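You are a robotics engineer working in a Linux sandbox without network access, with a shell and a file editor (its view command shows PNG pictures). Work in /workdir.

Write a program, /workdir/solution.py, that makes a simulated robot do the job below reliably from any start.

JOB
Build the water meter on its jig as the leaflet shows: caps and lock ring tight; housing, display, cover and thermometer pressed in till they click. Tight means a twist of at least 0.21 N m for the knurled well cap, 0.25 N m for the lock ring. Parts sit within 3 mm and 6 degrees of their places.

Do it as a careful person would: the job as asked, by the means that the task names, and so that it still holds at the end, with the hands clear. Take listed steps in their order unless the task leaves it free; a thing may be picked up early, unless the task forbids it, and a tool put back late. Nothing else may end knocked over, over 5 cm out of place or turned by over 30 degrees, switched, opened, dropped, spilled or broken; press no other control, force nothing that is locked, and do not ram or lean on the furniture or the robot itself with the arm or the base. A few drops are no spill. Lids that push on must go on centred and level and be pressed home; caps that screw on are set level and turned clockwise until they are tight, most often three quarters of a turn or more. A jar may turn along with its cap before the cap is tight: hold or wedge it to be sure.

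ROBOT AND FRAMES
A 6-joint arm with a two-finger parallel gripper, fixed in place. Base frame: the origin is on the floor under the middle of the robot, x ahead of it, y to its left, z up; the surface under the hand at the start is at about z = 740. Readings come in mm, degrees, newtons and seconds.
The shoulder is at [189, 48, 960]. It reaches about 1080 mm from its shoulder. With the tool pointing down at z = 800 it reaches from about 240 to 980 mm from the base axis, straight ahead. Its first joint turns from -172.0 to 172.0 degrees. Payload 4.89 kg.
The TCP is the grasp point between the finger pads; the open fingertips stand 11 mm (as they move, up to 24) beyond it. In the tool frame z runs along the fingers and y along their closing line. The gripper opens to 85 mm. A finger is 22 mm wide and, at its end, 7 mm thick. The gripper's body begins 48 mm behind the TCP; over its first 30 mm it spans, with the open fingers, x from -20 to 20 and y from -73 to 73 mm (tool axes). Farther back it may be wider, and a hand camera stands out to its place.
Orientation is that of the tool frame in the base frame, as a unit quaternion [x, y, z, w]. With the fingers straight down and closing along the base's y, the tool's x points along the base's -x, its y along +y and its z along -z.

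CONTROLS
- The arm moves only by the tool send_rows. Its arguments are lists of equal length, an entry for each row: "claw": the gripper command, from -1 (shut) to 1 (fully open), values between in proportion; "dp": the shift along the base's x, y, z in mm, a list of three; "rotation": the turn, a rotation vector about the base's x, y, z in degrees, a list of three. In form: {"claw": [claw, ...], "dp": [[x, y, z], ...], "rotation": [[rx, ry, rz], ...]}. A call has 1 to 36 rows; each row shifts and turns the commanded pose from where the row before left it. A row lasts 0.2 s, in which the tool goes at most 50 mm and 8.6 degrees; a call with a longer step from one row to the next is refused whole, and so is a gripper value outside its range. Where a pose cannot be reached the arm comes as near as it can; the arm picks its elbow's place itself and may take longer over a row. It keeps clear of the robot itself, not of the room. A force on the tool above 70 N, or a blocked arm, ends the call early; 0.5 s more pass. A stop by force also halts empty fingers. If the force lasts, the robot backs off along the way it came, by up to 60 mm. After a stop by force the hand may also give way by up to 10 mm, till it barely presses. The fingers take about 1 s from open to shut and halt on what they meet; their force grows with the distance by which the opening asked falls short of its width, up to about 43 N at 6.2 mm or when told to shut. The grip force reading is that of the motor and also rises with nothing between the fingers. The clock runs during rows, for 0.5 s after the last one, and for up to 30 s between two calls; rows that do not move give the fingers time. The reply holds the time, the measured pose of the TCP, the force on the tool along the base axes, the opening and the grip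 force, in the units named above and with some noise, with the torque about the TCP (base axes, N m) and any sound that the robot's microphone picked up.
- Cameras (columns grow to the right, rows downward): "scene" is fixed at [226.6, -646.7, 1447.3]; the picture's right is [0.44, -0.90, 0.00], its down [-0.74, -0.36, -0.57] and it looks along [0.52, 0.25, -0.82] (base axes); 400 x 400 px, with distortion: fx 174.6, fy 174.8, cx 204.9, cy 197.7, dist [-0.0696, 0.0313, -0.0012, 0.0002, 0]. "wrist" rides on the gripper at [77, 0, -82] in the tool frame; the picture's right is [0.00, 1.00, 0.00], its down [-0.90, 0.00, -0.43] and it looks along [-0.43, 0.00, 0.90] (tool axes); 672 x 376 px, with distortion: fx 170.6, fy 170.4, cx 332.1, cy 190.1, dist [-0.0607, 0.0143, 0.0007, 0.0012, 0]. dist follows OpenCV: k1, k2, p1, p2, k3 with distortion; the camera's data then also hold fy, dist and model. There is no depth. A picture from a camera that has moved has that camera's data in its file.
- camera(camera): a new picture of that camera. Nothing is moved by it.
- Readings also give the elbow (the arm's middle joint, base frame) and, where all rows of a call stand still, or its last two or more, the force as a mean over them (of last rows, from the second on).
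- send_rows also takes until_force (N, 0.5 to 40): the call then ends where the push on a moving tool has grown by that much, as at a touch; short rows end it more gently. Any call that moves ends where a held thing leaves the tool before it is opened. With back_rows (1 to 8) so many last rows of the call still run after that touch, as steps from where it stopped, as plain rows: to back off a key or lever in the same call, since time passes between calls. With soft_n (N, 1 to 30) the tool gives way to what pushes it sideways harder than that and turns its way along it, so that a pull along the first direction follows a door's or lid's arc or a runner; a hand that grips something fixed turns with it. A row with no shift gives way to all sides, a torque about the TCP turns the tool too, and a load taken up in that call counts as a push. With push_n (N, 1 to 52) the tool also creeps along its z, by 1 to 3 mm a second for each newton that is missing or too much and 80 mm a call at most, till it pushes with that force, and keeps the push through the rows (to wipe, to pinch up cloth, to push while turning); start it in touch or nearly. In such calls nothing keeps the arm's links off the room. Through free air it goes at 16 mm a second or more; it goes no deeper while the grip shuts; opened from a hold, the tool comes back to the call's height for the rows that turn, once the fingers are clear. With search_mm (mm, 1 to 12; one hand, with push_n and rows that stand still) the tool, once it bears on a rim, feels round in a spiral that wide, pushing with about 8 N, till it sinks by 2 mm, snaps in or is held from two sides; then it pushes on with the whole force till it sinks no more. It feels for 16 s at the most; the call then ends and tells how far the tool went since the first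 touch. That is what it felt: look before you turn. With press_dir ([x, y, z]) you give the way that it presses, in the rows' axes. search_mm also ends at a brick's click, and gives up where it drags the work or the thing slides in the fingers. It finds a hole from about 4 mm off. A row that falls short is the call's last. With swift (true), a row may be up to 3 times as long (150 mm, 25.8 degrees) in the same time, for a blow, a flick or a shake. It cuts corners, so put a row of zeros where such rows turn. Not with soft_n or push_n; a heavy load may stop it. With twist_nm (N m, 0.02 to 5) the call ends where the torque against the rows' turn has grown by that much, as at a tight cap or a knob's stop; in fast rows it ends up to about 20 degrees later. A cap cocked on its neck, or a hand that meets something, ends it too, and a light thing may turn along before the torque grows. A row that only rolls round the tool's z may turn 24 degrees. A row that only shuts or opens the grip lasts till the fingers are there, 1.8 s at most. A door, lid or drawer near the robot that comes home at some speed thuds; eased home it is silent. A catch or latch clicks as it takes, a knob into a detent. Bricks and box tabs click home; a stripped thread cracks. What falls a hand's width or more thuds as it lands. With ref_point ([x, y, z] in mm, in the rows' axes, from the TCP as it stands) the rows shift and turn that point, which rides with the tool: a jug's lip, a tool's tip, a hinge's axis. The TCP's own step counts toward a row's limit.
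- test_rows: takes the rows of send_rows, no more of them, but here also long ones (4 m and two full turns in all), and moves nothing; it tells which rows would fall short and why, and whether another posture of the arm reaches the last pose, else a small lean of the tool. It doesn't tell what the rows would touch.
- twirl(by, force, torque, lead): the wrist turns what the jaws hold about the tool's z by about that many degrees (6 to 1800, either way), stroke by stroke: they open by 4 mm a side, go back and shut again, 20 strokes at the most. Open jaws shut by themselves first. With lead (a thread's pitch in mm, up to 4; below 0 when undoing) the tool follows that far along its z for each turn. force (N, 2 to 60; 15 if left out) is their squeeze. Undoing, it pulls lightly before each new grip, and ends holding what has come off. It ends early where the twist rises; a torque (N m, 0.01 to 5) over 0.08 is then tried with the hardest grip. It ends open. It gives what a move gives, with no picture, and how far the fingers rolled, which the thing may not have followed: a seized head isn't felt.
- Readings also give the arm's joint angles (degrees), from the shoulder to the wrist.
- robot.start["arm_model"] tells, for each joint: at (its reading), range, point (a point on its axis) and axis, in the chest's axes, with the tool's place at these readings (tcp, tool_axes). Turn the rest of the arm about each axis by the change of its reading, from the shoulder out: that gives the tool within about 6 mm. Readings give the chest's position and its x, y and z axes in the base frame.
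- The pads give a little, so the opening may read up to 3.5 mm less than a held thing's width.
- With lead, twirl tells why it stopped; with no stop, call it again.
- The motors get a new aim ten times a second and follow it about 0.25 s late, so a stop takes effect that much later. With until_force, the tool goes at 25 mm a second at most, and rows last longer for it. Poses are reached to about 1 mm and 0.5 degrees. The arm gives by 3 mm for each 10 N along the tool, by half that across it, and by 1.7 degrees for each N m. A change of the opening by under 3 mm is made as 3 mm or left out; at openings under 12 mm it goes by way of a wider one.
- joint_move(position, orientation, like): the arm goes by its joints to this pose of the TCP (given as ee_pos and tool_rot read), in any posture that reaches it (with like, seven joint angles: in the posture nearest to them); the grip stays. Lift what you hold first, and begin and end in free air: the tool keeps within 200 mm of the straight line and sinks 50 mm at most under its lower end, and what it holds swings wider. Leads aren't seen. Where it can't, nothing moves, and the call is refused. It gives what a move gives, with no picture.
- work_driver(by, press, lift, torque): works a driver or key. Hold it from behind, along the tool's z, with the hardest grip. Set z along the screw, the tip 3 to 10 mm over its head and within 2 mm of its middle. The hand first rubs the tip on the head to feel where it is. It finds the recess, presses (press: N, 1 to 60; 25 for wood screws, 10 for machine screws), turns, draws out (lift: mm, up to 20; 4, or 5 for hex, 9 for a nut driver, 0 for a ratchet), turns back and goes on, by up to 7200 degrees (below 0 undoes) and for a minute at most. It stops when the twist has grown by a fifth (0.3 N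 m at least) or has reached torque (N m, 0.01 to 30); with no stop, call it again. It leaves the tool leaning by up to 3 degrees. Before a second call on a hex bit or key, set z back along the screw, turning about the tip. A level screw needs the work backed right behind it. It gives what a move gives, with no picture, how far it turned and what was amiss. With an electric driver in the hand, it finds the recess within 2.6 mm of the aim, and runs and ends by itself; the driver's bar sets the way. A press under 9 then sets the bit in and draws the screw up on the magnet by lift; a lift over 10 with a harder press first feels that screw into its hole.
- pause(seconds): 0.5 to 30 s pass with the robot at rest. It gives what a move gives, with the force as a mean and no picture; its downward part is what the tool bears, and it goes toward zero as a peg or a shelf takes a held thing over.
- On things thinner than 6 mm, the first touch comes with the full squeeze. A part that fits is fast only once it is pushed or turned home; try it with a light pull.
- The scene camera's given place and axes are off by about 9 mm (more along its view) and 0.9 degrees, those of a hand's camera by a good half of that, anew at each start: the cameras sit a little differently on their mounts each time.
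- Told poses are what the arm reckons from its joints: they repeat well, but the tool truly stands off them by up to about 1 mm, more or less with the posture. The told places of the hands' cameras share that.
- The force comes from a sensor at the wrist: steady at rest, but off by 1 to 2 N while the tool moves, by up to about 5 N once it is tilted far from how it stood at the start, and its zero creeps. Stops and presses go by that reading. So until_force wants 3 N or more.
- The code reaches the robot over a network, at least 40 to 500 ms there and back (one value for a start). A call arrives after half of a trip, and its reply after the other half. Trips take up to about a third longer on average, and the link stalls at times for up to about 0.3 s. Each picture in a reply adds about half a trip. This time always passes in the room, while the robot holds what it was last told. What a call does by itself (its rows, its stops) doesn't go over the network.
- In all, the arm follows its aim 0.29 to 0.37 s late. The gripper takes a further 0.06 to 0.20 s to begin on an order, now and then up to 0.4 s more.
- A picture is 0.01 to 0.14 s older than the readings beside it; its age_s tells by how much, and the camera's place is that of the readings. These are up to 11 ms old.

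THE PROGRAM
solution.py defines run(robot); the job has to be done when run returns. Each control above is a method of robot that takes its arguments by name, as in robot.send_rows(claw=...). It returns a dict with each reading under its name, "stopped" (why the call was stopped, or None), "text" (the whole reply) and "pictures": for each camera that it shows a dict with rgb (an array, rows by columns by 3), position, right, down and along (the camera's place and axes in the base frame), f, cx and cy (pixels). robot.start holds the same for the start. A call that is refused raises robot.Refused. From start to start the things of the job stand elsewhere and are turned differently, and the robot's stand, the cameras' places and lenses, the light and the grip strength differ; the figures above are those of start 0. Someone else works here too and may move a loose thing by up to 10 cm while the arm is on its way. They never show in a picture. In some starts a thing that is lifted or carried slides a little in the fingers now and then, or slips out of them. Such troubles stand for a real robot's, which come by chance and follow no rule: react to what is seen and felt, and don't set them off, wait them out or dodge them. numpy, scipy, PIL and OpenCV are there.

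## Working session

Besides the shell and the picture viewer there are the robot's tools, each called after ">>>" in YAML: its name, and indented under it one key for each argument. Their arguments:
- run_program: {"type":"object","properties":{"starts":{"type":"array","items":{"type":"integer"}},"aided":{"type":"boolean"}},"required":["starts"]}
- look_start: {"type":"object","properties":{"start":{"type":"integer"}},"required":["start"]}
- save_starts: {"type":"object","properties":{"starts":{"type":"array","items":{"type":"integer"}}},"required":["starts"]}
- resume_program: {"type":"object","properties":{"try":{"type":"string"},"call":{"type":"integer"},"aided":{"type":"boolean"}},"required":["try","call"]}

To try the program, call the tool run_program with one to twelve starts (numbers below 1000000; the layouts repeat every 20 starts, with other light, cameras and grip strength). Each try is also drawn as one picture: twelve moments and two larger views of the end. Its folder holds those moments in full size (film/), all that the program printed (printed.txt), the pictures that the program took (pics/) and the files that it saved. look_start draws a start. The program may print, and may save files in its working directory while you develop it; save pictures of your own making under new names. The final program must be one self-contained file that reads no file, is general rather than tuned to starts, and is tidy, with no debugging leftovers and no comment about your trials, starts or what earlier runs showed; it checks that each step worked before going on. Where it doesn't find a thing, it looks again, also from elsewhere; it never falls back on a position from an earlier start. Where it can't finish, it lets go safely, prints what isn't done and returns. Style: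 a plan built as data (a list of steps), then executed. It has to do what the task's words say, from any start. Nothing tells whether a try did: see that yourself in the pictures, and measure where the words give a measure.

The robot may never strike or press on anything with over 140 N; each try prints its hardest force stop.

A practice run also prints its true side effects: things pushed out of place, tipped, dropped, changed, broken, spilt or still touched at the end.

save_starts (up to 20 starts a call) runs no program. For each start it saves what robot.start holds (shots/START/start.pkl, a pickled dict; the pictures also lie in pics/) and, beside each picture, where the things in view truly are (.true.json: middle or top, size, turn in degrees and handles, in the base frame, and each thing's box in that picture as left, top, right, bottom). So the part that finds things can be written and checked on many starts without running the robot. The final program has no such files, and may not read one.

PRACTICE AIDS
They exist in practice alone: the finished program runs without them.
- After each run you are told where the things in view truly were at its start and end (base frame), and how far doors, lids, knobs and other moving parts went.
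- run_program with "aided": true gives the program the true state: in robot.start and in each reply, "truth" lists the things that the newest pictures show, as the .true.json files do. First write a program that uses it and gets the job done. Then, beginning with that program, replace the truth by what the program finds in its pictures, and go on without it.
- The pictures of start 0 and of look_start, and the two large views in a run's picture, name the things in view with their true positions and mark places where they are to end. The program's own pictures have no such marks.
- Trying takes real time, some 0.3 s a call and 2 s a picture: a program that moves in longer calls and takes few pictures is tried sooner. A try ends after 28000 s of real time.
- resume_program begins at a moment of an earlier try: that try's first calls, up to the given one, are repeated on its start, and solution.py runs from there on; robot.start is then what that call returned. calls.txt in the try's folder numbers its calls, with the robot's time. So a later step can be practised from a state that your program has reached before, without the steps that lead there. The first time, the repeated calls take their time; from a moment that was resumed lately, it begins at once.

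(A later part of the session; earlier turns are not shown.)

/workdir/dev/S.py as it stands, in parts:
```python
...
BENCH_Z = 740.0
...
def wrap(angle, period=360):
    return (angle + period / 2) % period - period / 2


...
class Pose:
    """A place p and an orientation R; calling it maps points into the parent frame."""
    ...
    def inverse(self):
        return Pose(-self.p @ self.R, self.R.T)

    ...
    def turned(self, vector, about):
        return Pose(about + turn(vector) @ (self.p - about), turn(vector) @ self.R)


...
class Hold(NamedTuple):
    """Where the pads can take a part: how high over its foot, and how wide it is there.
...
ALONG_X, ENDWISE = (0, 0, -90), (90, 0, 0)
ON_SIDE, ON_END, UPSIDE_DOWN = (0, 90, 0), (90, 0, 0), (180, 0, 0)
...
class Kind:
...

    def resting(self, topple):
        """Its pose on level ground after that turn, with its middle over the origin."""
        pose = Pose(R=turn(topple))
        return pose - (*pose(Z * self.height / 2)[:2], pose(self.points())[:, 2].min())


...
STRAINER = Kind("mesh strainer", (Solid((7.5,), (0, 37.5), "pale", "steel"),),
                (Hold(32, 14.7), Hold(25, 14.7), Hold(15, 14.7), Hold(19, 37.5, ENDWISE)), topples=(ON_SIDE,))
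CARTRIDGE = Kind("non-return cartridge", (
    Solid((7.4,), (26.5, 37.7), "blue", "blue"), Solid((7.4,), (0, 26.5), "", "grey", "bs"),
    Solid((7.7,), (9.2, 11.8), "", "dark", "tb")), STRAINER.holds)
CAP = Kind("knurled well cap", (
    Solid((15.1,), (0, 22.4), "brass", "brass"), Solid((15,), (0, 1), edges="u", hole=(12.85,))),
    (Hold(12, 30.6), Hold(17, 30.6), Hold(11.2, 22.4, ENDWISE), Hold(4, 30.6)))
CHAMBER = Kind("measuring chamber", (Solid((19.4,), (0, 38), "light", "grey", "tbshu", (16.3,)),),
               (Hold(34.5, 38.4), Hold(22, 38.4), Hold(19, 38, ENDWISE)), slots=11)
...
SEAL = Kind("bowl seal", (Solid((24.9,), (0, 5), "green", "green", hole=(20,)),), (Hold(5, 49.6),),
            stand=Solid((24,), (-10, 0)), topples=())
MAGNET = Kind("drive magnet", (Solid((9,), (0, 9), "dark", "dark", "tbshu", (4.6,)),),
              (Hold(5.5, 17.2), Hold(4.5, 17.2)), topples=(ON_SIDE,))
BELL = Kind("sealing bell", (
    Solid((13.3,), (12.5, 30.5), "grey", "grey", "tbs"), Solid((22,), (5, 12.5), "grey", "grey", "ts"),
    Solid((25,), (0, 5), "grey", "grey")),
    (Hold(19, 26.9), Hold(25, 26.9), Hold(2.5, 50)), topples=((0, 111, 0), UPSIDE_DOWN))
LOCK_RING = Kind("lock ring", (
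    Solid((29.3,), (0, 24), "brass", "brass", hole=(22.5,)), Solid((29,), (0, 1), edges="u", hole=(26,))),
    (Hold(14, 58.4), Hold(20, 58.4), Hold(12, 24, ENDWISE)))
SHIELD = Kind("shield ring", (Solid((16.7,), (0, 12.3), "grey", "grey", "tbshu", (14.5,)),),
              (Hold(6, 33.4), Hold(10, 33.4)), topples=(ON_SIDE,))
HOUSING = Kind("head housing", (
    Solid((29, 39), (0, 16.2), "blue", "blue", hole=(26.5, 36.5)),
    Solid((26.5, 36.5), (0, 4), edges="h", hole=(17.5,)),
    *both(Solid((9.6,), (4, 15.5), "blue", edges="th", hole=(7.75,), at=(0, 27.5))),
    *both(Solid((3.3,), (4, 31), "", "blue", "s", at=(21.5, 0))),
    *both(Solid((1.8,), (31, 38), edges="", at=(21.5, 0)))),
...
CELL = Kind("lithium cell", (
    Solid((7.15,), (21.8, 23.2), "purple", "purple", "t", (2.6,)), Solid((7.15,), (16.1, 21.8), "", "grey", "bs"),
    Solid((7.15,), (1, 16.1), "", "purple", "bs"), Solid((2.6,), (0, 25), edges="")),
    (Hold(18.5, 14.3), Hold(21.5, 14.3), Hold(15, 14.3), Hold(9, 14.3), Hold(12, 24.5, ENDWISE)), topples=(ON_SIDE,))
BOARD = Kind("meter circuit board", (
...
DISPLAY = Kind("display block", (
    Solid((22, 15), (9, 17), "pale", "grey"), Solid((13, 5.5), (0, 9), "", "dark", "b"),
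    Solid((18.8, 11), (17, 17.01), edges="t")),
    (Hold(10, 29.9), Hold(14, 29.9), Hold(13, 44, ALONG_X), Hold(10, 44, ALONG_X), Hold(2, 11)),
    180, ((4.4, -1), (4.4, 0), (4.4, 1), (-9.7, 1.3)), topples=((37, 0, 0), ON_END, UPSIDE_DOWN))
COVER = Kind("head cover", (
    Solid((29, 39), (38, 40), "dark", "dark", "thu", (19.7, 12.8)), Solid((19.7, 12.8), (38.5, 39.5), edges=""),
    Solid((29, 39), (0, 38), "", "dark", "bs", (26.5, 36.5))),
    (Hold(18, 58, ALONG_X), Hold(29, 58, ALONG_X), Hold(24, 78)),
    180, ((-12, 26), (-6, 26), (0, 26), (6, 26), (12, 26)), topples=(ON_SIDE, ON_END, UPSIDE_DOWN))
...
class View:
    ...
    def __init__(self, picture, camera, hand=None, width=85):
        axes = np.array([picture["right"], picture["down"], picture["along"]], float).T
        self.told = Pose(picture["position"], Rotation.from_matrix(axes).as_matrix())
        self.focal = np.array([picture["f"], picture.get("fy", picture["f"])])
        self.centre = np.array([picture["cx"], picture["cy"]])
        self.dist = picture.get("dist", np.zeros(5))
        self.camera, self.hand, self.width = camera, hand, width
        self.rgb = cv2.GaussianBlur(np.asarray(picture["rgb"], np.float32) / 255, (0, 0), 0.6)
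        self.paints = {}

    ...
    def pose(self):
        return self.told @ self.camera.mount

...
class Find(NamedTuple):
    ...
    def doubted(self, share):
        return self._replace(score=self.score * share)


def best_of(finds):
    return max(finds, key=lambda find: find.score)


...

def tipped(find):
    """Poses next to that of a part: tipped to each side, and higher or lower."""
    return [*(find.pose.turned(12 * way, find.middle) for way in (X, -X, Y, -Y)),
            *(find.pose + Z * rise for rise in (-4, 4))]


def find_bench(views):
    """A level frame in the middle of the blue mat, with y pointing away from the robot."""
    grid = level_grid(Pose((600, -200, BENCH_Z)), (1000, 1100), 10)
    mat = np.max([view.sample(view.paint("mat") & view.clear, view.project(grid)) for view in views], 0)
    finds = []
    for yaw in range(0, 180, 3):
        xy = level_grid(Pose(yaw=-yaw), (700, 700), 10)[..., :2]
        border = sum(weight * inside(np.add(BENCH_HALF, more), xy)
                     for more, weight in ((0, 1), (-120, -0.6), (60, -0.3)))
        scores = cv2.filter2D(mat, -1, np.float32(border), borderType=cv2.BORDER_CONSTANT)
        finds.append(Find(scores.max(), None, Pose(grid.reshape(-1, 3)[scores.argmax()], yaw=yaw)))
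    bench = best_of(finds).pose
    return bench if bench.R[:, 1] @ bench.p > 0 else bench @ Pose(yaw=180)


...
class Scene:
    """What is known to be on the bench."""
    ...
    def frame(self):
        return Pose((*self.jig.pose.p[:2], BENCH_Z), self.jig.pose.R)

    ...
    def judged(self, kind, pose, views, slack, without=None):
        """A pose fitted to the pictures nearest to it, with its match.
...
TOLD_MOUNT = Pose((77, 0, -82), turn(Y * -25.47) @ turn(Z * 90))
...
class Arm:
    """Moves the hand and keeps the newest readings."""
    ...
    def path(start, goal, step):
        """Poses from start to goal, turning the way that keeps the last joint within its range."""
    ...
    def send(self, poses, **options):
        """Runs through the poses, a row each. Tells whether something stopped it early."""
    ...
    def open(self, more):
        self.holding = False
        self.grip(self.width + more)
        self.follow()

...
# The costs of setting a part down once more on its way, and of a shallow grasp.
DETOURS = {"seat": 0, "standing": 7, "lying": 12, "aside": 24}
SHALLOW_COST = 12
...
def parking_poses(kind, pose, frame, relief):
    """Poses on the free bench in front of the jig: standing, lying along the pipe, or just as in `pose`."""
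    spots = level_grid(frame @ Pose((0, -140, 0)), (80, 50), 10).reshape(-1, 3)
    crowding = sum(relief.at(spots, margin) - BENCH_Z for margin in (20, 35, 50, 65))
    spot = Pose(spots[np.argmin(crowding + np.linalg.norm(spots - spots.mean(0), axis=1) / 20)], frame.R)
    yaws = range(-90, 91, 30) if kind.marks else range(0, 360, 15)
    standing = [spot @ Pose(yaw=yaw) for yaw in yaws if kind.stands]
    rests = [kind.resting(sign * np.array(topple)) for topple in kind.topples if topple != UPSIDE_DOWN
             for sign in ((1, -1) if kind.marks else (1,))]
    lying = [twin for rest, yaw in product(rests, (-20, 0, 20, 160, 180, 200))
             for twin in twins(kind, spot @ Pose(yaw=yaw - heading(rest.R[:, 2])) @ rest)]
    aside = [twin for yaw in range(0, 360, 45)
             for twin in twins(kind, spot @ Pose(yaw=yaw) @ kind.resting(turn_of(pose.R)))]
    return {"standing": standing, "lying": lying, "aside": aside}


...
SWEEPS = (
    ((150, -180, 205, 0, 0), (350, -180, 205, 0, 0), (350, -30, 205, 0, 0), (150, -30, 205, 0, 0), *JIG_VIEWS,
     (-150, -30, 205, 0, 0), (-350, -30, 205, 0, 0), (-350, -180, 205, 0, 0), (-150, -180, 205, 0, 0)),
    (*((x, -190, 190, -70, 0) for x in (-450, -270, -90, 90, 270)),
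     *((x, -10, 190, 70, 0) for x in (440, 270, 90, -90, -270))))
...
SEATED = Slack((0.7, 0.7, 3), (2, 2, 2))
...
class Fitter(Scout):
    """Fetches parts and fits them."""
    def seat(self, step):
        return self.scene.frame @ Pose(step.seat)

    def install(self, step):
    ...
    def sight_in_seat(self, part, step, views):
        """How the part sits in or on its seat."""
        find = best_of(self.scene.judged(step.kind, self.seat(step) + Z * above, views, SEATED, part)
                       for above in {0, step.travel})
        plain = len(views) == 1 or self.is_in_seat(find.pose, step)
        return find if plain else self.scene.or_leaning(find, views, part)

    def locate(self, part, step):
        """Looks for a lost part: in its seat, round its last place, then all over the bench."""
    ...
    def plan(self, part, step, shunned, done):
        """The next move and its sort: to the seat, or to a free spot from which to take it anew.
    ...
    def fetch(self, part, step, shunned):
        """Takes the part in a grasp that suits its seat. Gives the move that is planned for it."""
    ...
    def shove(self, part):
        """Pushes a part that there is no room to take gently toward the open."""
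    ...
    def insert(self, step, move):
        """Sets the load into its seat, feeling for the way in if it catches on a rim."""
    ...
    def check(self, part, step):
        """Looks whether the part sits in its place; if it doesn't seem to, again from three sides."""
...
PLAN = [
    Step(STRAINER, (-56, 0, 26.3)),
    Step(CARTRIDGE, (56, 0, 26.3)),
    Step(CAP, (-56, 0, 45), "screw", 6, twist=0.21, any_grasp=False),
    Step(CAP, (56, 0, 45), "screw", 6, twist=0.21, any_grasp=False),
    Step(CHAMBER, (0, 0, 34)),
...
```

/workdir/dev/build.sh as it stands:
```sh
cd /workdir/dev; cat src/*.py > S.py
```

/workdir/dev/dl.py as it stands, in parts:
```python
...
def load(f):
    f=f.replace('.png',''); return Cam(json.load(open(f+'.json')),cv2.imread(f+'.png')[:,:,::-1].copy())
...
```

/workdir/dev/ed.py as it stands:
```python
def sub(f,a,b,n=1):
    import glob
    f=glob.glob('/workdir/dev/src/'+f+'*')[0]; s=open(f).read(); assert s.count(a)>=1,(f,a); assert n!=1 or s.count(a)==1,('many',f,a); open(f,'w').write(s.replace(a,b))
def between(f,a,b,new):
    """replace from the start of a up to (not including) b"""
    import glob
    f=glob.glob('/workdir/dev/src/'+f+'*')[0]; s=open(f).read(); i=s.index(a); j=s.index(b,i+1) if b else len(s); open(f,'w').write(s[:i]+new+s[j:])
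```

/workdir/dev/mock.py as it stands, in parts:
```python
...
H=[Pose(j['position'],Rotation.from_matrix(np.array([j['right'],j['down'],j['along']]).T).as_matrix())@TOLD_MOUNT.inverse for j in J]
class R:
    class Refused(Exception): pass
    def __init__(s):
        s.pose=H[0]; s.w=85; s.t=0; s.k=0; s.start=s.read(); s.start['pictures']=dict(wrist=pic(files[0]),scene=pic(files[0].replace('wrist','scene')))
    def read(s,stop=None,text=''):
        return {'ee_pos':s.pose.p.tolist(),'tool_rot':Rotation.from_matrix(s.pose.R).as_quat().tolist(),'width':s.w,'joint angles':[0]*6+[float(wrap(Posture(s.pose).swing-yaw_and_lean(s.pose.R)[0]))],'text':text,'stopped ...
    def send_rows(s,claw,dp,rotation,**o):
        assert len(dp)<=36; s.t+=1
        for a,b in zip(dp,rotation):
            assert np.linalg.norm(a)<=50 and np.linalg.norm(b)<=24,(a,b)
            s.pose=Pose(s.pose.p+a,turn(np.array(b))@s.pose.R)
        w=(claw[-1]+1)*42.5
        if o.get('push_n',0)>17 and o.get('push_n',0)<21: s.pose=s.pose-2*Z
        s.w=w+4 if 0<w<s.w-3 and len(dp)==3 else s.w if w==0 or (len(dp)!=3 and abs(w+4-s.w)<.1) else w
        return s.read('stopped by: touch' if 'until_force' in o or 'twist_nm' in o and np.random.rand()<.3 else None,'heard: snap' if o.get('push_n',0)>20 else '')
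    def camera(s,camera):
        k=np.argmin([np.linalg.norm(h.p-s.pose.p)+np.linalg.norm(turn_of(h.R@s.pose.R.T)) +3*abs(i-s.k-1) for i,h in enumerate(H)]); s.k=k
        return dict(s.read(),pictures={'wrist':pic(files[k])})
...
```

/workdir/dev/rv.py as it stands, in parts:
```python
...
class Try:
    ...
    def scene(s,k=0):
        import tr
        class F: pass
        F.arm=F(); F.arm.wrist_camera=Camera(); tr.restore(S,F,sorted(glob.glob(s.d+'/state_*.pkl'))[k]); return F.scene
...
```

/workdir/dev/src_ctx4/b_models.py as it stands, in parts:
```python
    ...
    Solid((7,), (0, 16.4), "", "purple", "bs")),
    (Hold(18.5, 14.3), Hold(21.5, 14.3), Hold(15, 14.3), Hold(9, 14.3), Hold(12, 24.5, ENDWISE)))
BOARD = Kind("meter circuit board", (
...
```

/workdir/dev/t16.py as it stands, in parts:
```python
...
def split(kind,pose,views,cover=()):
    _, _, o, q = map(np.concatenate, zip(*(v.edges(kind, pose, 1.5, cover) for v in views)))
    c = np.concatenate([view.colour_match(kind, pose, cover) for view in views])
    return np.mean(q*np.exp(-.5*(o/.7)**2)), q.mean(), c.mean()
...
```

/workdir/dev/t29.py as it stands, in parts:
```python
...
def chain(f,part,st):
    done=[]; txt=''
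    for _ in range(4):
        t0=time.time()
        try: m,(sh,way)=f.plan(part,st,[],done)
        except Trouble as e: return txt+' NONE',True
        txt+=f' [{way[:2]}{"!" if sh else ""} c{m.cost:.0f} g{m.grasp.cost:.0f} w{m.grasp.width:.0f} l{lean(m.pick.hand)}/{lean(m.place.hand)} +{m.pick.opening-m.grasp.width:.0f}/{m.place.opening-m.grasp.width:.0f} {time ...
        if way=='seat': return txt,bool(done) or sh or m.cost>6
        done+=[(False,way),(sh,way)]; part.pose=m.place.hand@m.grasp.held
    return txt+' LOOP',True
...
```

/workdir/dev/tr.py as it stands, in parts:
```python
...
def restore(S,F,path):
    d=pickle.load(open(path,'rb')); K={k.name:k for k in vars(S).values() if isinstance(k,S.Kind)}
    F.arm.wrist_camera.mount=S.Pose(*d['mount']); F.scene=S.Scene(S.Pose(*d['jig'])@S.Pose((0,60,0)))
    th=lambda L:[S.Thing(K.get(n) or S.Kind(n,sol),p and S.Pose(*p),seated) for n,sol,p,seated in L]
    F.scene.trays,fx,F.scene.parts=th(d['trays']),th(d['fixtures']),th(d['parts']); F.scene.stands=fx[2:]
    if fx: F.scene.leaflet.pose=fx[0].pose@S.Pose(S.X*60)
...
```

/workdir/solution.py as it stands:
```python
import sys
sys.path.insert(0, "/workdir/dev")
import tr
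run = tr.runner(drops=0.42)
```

```bash
cd /workdir/dev; python3 - <<'E'
from ed import *
sub('b_','Hold(12, 24.5, ENDWISE)), topples=(ON_SIDE,))','Hold(12, 24.5, ENDWISE)))')
between('d_','def tipped(find):','def find_bench','''def tipped(find):
    """Poses next to that of a part: tipped to each side, higher or lower, and end for end."""
    return [*(find.pose.turned(12 * way, find.middle) for way in (X, -X, Y, -Y)),
            *(find.pose + Z * rise for rise in (-4, 4)), *find.kind.reversals(find.pose)]


''')
sub('b_','''    def resting(self, topple):''','''    def reversals(self, pose):
        """The pose turned end for end, if the part can stand on its head and then looks different."""
        return [pose @ self.end_for_end] if UPSIDE_DOWN in self.topples and not self.slots else []

    def resting(self, topple):''')
sub('g_','''        plain = len(views) == 1''','''        for pose in () if step.fastening else step.kind.reversals(self.seat(step)):
            find = best_of([find, self.scene.judged(step.kind, pose, views, SEATED, part).doubted(0.8)])
        plain = len(views) == 1''')
E
sh build.sh; cat > sf.py <<'E'
"""silent failures: the last truth of each part near the jig against its seat.  sf.py run..."""
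import sys,glob,pickle
from S import *
for run in sys.argv[1:]:
  for d in sorted(glob.glob(f'/workdir/runs/{int(run):03d}_start*')):
    try: m=pickle.load(open(d+'/meta.pkl','rb'))
    except Exception: continue
    if not m['jig']: continue
    fr=Pose((*m['jig'][0][:2],BENCH_Z),m['jig'][1]); last={}; out=[]
    for e in m['meta']:
        for x in e['truth']:
            c=fr.inverse(x['centre'])
            for i,s in enumerate(PLAN):
                if s.kind.name==x['name'] and np.hypot(*(c[:2]-s.seat[:2]))<14 and c[2]>30: last[i]=(e['n'],c[:2]-s.seat[:2],x['foot_top_z'][0]-740-s.seat[2],x['tilt'],wrap(x['yaw']-fr.yaw,180))
    for i,(n,xy,z,t,y) in sorted(last.items()):
        k=PLAN[i].kind; sym=k in (STRAINER,MAGNET,SEAL,SHIELD)
        if np.hypot(*xy)>2.6 or abs(z)>1.6 or (min(t,180-t) if sym else t)>4: out.append(f'{k.name.split()[-1]} #{n} {xy.round(1)} z{z:.1f} t{t}')
        elif t>90: out.append(f'({k.name.split()[-1]} reversed)')
    print(d[-12:],len(last),*out)
E
python3 sf.py 19 20
```

```text
019_start140 18
019_start144 0
019_start145 17
019_start147 18
019_start148 18
019_start149 4 cap #270 [-0.1  0.6] z18.0 t179
019_start150 18
019_start153 18
019_start154 4 cap #308 [0.1 1.2] z19.0 t179
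019_start156 18
019_start157 15 board #848 [-0.5 -2.9] z-2.4 t3
019_start159 18
020_start161 3
020_start162 3
020_start164 0
020_start165 17
020_start166 1
020_start168 0
020_start170 15 cell #1481 [-0.7 -0.7] z-0.2 t180
020_start171 2
020_start173 1
020_start175 6
020_start176 1
020_start179 8
```

```bash
cd /workdir/dev; python3 -m pyflakes S.py 2>&1 | head; awk 'length>120{print FILENAME": "FNR}' src/*.py; ls ../shots | head -30 | tr '\n' ' '; ls ../start0/pics; find ../runs -name "*.png" | grep -v film.png | head -5; cat > mock2.py <<'E'
"""crash test without recorded pictures: the camera shows start 0's picture from wherever it is"""
import sys,os,json,cv2,time,traceback
sys.path.insert(0,'/workdir/dev')
import S,tr
from S import *
src=open('/workdir/dev/mock.py').read(); src=src[src.index('class R:'):src.index('    def camera')]
def pic(f):
    p=json.load(open(f[:-3]+'json')); p['rgb']=cv2.imread(f)[:,:,::-1].copy(); return p
files=['/workdir/start0/pics/000_wrist.png']; j=pic(files[0])
H=[Pose(j['position'],Rotation.from_matrix(np.array([j['right'],j['down'],j['along']]).T).as_matrix())@TOLD_MOUNT.inverse]
exec(src)
def camera(s,camera):
    c=s.pose@TOLD_MOUNT; return dict(s.read(),pictures={'wrist':dict(j,position=c.p,right=c.R[:,0],down=c.R[:,1],along=c.R[:,2])})
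R.camera=camera
os.makedirs('/tmp/mock/x_start1',exist_ok=True); os.chdir('/tmp/mock/x_start1')
spy,st,dump=tr.install(S,R()); F=Fitter(spy); st['F']=F; tr.restore(S,F,'/workdir/runs/020_start161/state_0042.pkl'); sc=F.scene
def attempt(name,f):
    t0=time.time()
    try: r=f()
    except Trouble as e: r=f'Trouble {e}'
    print(name,r,f'{time.time()-t0:.0f}s',flush=True)
cell=[p for p in sc.parts if p.kind is CELL][0]; step=PLAN[12]
attempt('shove',lambda:F.shove(cell))
cell.pose=sc.frame@Pose((0,-140,0))@CELL.resting((0,165,0))
attempt('plan',lambda:F.plan(cell,step,[],[])[1:])
attempt('fetch',lambda:F.fetch(cell,step,[]))
cell.pose=F.seat(step); attempt('check',lambda:F.check(cell,step))
S.SWEEPS=(S.SWEEPS[0][3:7],); attempt('locate',lambda:F.locate(cell,step))
j0=S.Scene.judged; S.Scene.judged=lambda s,k,p,v,sl,w=None:Find(.6,k,p,100); S.Scene.inspect=lambda s,k,pl,v:[Find(.6,k,F.last,100)]
lg=S.Fitter.let_go
def let_go(s,step=None):
    p=s.load; lg(s)
    if p: F.last=p.pose
S.Fitter.let_go=let_go; S.Arm.feel=lambda s,shift,force=4,step=2:s.send(s.path(s.aim,s.aim+shift+(5*Z if step==3 else 0),step)) or step==3
for k,i,t in ((CELL,12,(0,165,0)),(CAP,2,UPSIDE_DOWN),(DISPLAY,15,UPSIDE_DOWN),(COVER,17,UPSIDE_DOWN),(HOUSING,11,(151,0,0)),(LOCK_RING,9,UPSIDE_DOWN),(BELL,8,UPSIDE_DOWN),(CHAMBER,4,UPSIDE_DOWN),(CARTRIDGE,1,UPSIDE_DOWN)):
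    p=[p for p in sc.parts if p.kind is k][0]; p.pose=sc.frame@Pose((-40,-130,0),yaw=50)@k.resting(t); st['kind']=k
    attempt(k.name,lambda:bool(F.fetch(p,PLAN[i],[]))); F.load=None; F.arm.holding=False; p.pose=None
E
python3 mock2.py; grep "plan ->" /tmp/mock/x_start1/trace.txt | cut -c1-120
```

```text
python3.13: No module named pyflakes
0 1 10 11 12 13 14 15 16 17 18 19 2 3 4 5 6 7 8 9 000_scene.json
000_scene.png
000_wrist.json
000_wrist.png
../runs/002_start1/pics/000_scene.png
../runs/002_start1/pics/000_wrist.png
shove Trouble it did not stay where it was put 14s
plan (False, 'lying') 10s
fetch Trouble it is not where it was 10s
check Trouble it is not in its seat 0s
locate Trouble the lithium cell is nowhere in sight 33s
lithium cell True 31s
knurled well cap True 6s
display block True 6s
head cover True 3s
head housing Trouble no grasp suits its seat 8s
lock ring True 5s
sealing bell True 6s
measuring chamber True 11s
non-return cartridge True 17s
plan -> c20.5 g15.1 w14.3 [lean30 yaw90 +14]->[lean45 yaw70 +14] False lying
plan -> c20.5 g15.1 w14.3 [lean30 yaw90 +14]->[lean45 yaw70 +14] False lying
plan -> c8.5 g8.2 w14.3 [lean0 yaw-40 +14]->[lean0 yaw5 +14] False aside
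plan -> c20.1 g14.3 w14.3 [lean46 yaw18 +14]->[lean30 yaw70 +14] False lying
plan -> c11.0 g3.8 w14.3 [lean60 yaw70 +14]->[lean30 yaw14 +14] False seat
plan -> c14.7 g7.5 w30.6 [lean30 yaw14 +14]->[lean60 yaw70 +14] False lying
plan -> c9.5 g1.5 w30.6 [lean60 yaw-110 +14]->[lean30 yaw15 +14] False standing
plan -> c0.2 g0.0 w30.6 [lean0 yaw14 +14]->[lean0 yaw59 +14] False seat
plan -> c9.3 g9.0 w29.9 [lean0 yaw-40 +14]->[lean0 yaw5 +14] False aside
plan -> c22.2 g14.3 w44 [lean60 yaw-85 +14]->[lean30 yaw70 +14] False lying
plan -> c13.5 g5.5 w44 [lean60 yaw70 +14]->[lean30 yaw90 +14] False standing
plan -> c0.5 g0.0 w29.9 [lean0 yaw-0 +14]->[lean0 yaw90 +14] False seat
plan -> c13.4 g6.8 w58 [lean45 yaw50 +14]->[lean45 yaw70 +14] False lying
plan -> c9.2 g2.2 w58 [lean45 yaw70 +14]->[lean45 yaw-0 +14] False standing
plan -> c0.0 g0.0 w58 [lean0 yaw-0 +14]->[lean0 yaw-0 +14] False seat
plan -> c7.8 g7.5 w58 [lean1 yaw50 +14]->[lean1 yaw70 +14] False lying
plan -> c7.8 g7.5 w58 [lean1 yaw70 +14]->[lean1 yaw25 +14] False aside
plan -> c7.8 g7.5 w58 [lean1 yaw25 +14]->[lean1 yaw70 +14] True lying
plan -> c7.8 g7.5 w58 [lean1 yaw70 +14]->[lean1 yaw25 +14] True aside
plan -> None None None
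plan -> None None None
plan -> None None None
plan -> None None None
plan -> c14.7 g7.5 w58.4 [lean30 yaw14 +14]->[lean60 yaw70 +14] False lying
plan -> c9.2 g2.2 w58.4 [lean45 yaw70 +14]->[lean45 yaw15 +14] False standing
plan -> c0.0 g0.0 w58.4 [lean0 yaw14 +14]->[lean0 yaw14 +14] False seat
plan -> c15.1 g10.8 w50 [lean45 yaw14 +14]->[lean24 yaw70 +14] False lying
plan -> c15.7 g5.0 w26.9 [lean51 yaw-110 +14]->[lean60 yaw14 +14] False seat
plan -> c15.3 g8.8 w38.4 [lean45 yaw14 +14]->[lean45 yaw70 +14] False lying
plan -> c11.7 g3.8 w38.4 [lean60 yaw-110 +14]->[lean30 yaw14 +14] False seat
plan -> c19.6 g13.1 w14.7 [lean45 yaw14 +14]->[lean45 yaw70 +14] False lying
plan -> c11.7 g3.8 w14.7 [lean60 yaw-110 +14]->[lean30 yaw15 +14] False standing
plan -> c0.6 g0.0 w14.7 [lean0 yaw14 +14]->[lean0 yaw89 +14] False seat
```

```bash
cd /workdir/dev; python3 - <<'E'
from ed import *
sub('f_','"aside": 24}','"aside": 45}')
sub('f_','for topple in kind.topples if topple != UPSIDE_DOWN\n','for topple in kind.topples if max(topple) < 120\n')
E
sh build.sh; python3 mock2.py | tail -9; grep "plan ->" /tmp/mock/x_start1/trace.txt | cut -c9-120 | sed -n '3,18p'; cp -r src src_021
```

```text
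lithium cell True 20s
knurled well cap True 7s
display block True 5s
head cover True 2s
head housing True 2s
lock ring True 3s
sealing bell True 2s
measuring chamber True 9s
non-return cartridge True 10s
c21.4 g13.8 w14.3 [lean15 yaw140 +14]->[lean60 yaw70 +14] False lying
c11.7 g3.8 w14.3 [lean60 yaw-110 +14]->[lean30 yaw14 +14] False seat
c14.7 g7.5 w30.6 [lean30 yaw14 +14]->[lean60 yaw70 +14] False lying
c9.5 g1.5 w30.6 [lean60 yaw-110 +14]->[lean30 yaw15 +14] False standing
c0.2 g0.0 w30.6 [lean0 yaw14 +14]->[lean0 yaw59 +14] False seat
c21.9 g14.3 w44 [lean60 yaw50 +14]->[lean30 yaw70 +14] False lying
c12.8 g5.5 w44 [lean60 yaw70 +14]->[lean30 yaw-0 +14] False standing
c1.0 g0.0 w29.9 [lean0 yaw90 +14]->[lean0 yaw90 +14] False seat
c13.4 g6.8 w58 [lean45 yaw50 +14]->[lean45 yaw70 +14] False lying
c9.2 g2.2 w58 [lean45 yaw70 +14]->[lean45 yaw-0 +14] False standing
c0.0 g0.0 w58 [lean0 yaw-0 +14]->[lean0 yaw-0 +14] False seat
c9.2 g6.0 w58 [lean31 yaw50 +14]->[lean30 yaw70 +14] False lying
c11.2 g4.2 w58 [lean45 yaw70 +14]->[lean45 yaw30 +14] False standing
c0.0 g0.0 w58 [lean0 yaw30 +14]->[lean0 yaw-0 +14] False seat
c14.7 g7.5 w58.4 [lean30 yaw14 +14]->[lean60 yaw70 +14] False lying
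c9.2 g2.2 w58.4 [lean45 yaw70 +14]->[lean45 yaw15 +14] False standing
```

```bash
cd /workdir; sed -i 's/drops=0.42)/drops=0.42, cap=750)/' solution.py; cat solution.py
```

```text
import sys
sys.path.insert(0, "/workdir/dev")
import tr
run = tr.runner(drops=0.42, cap=750)
```

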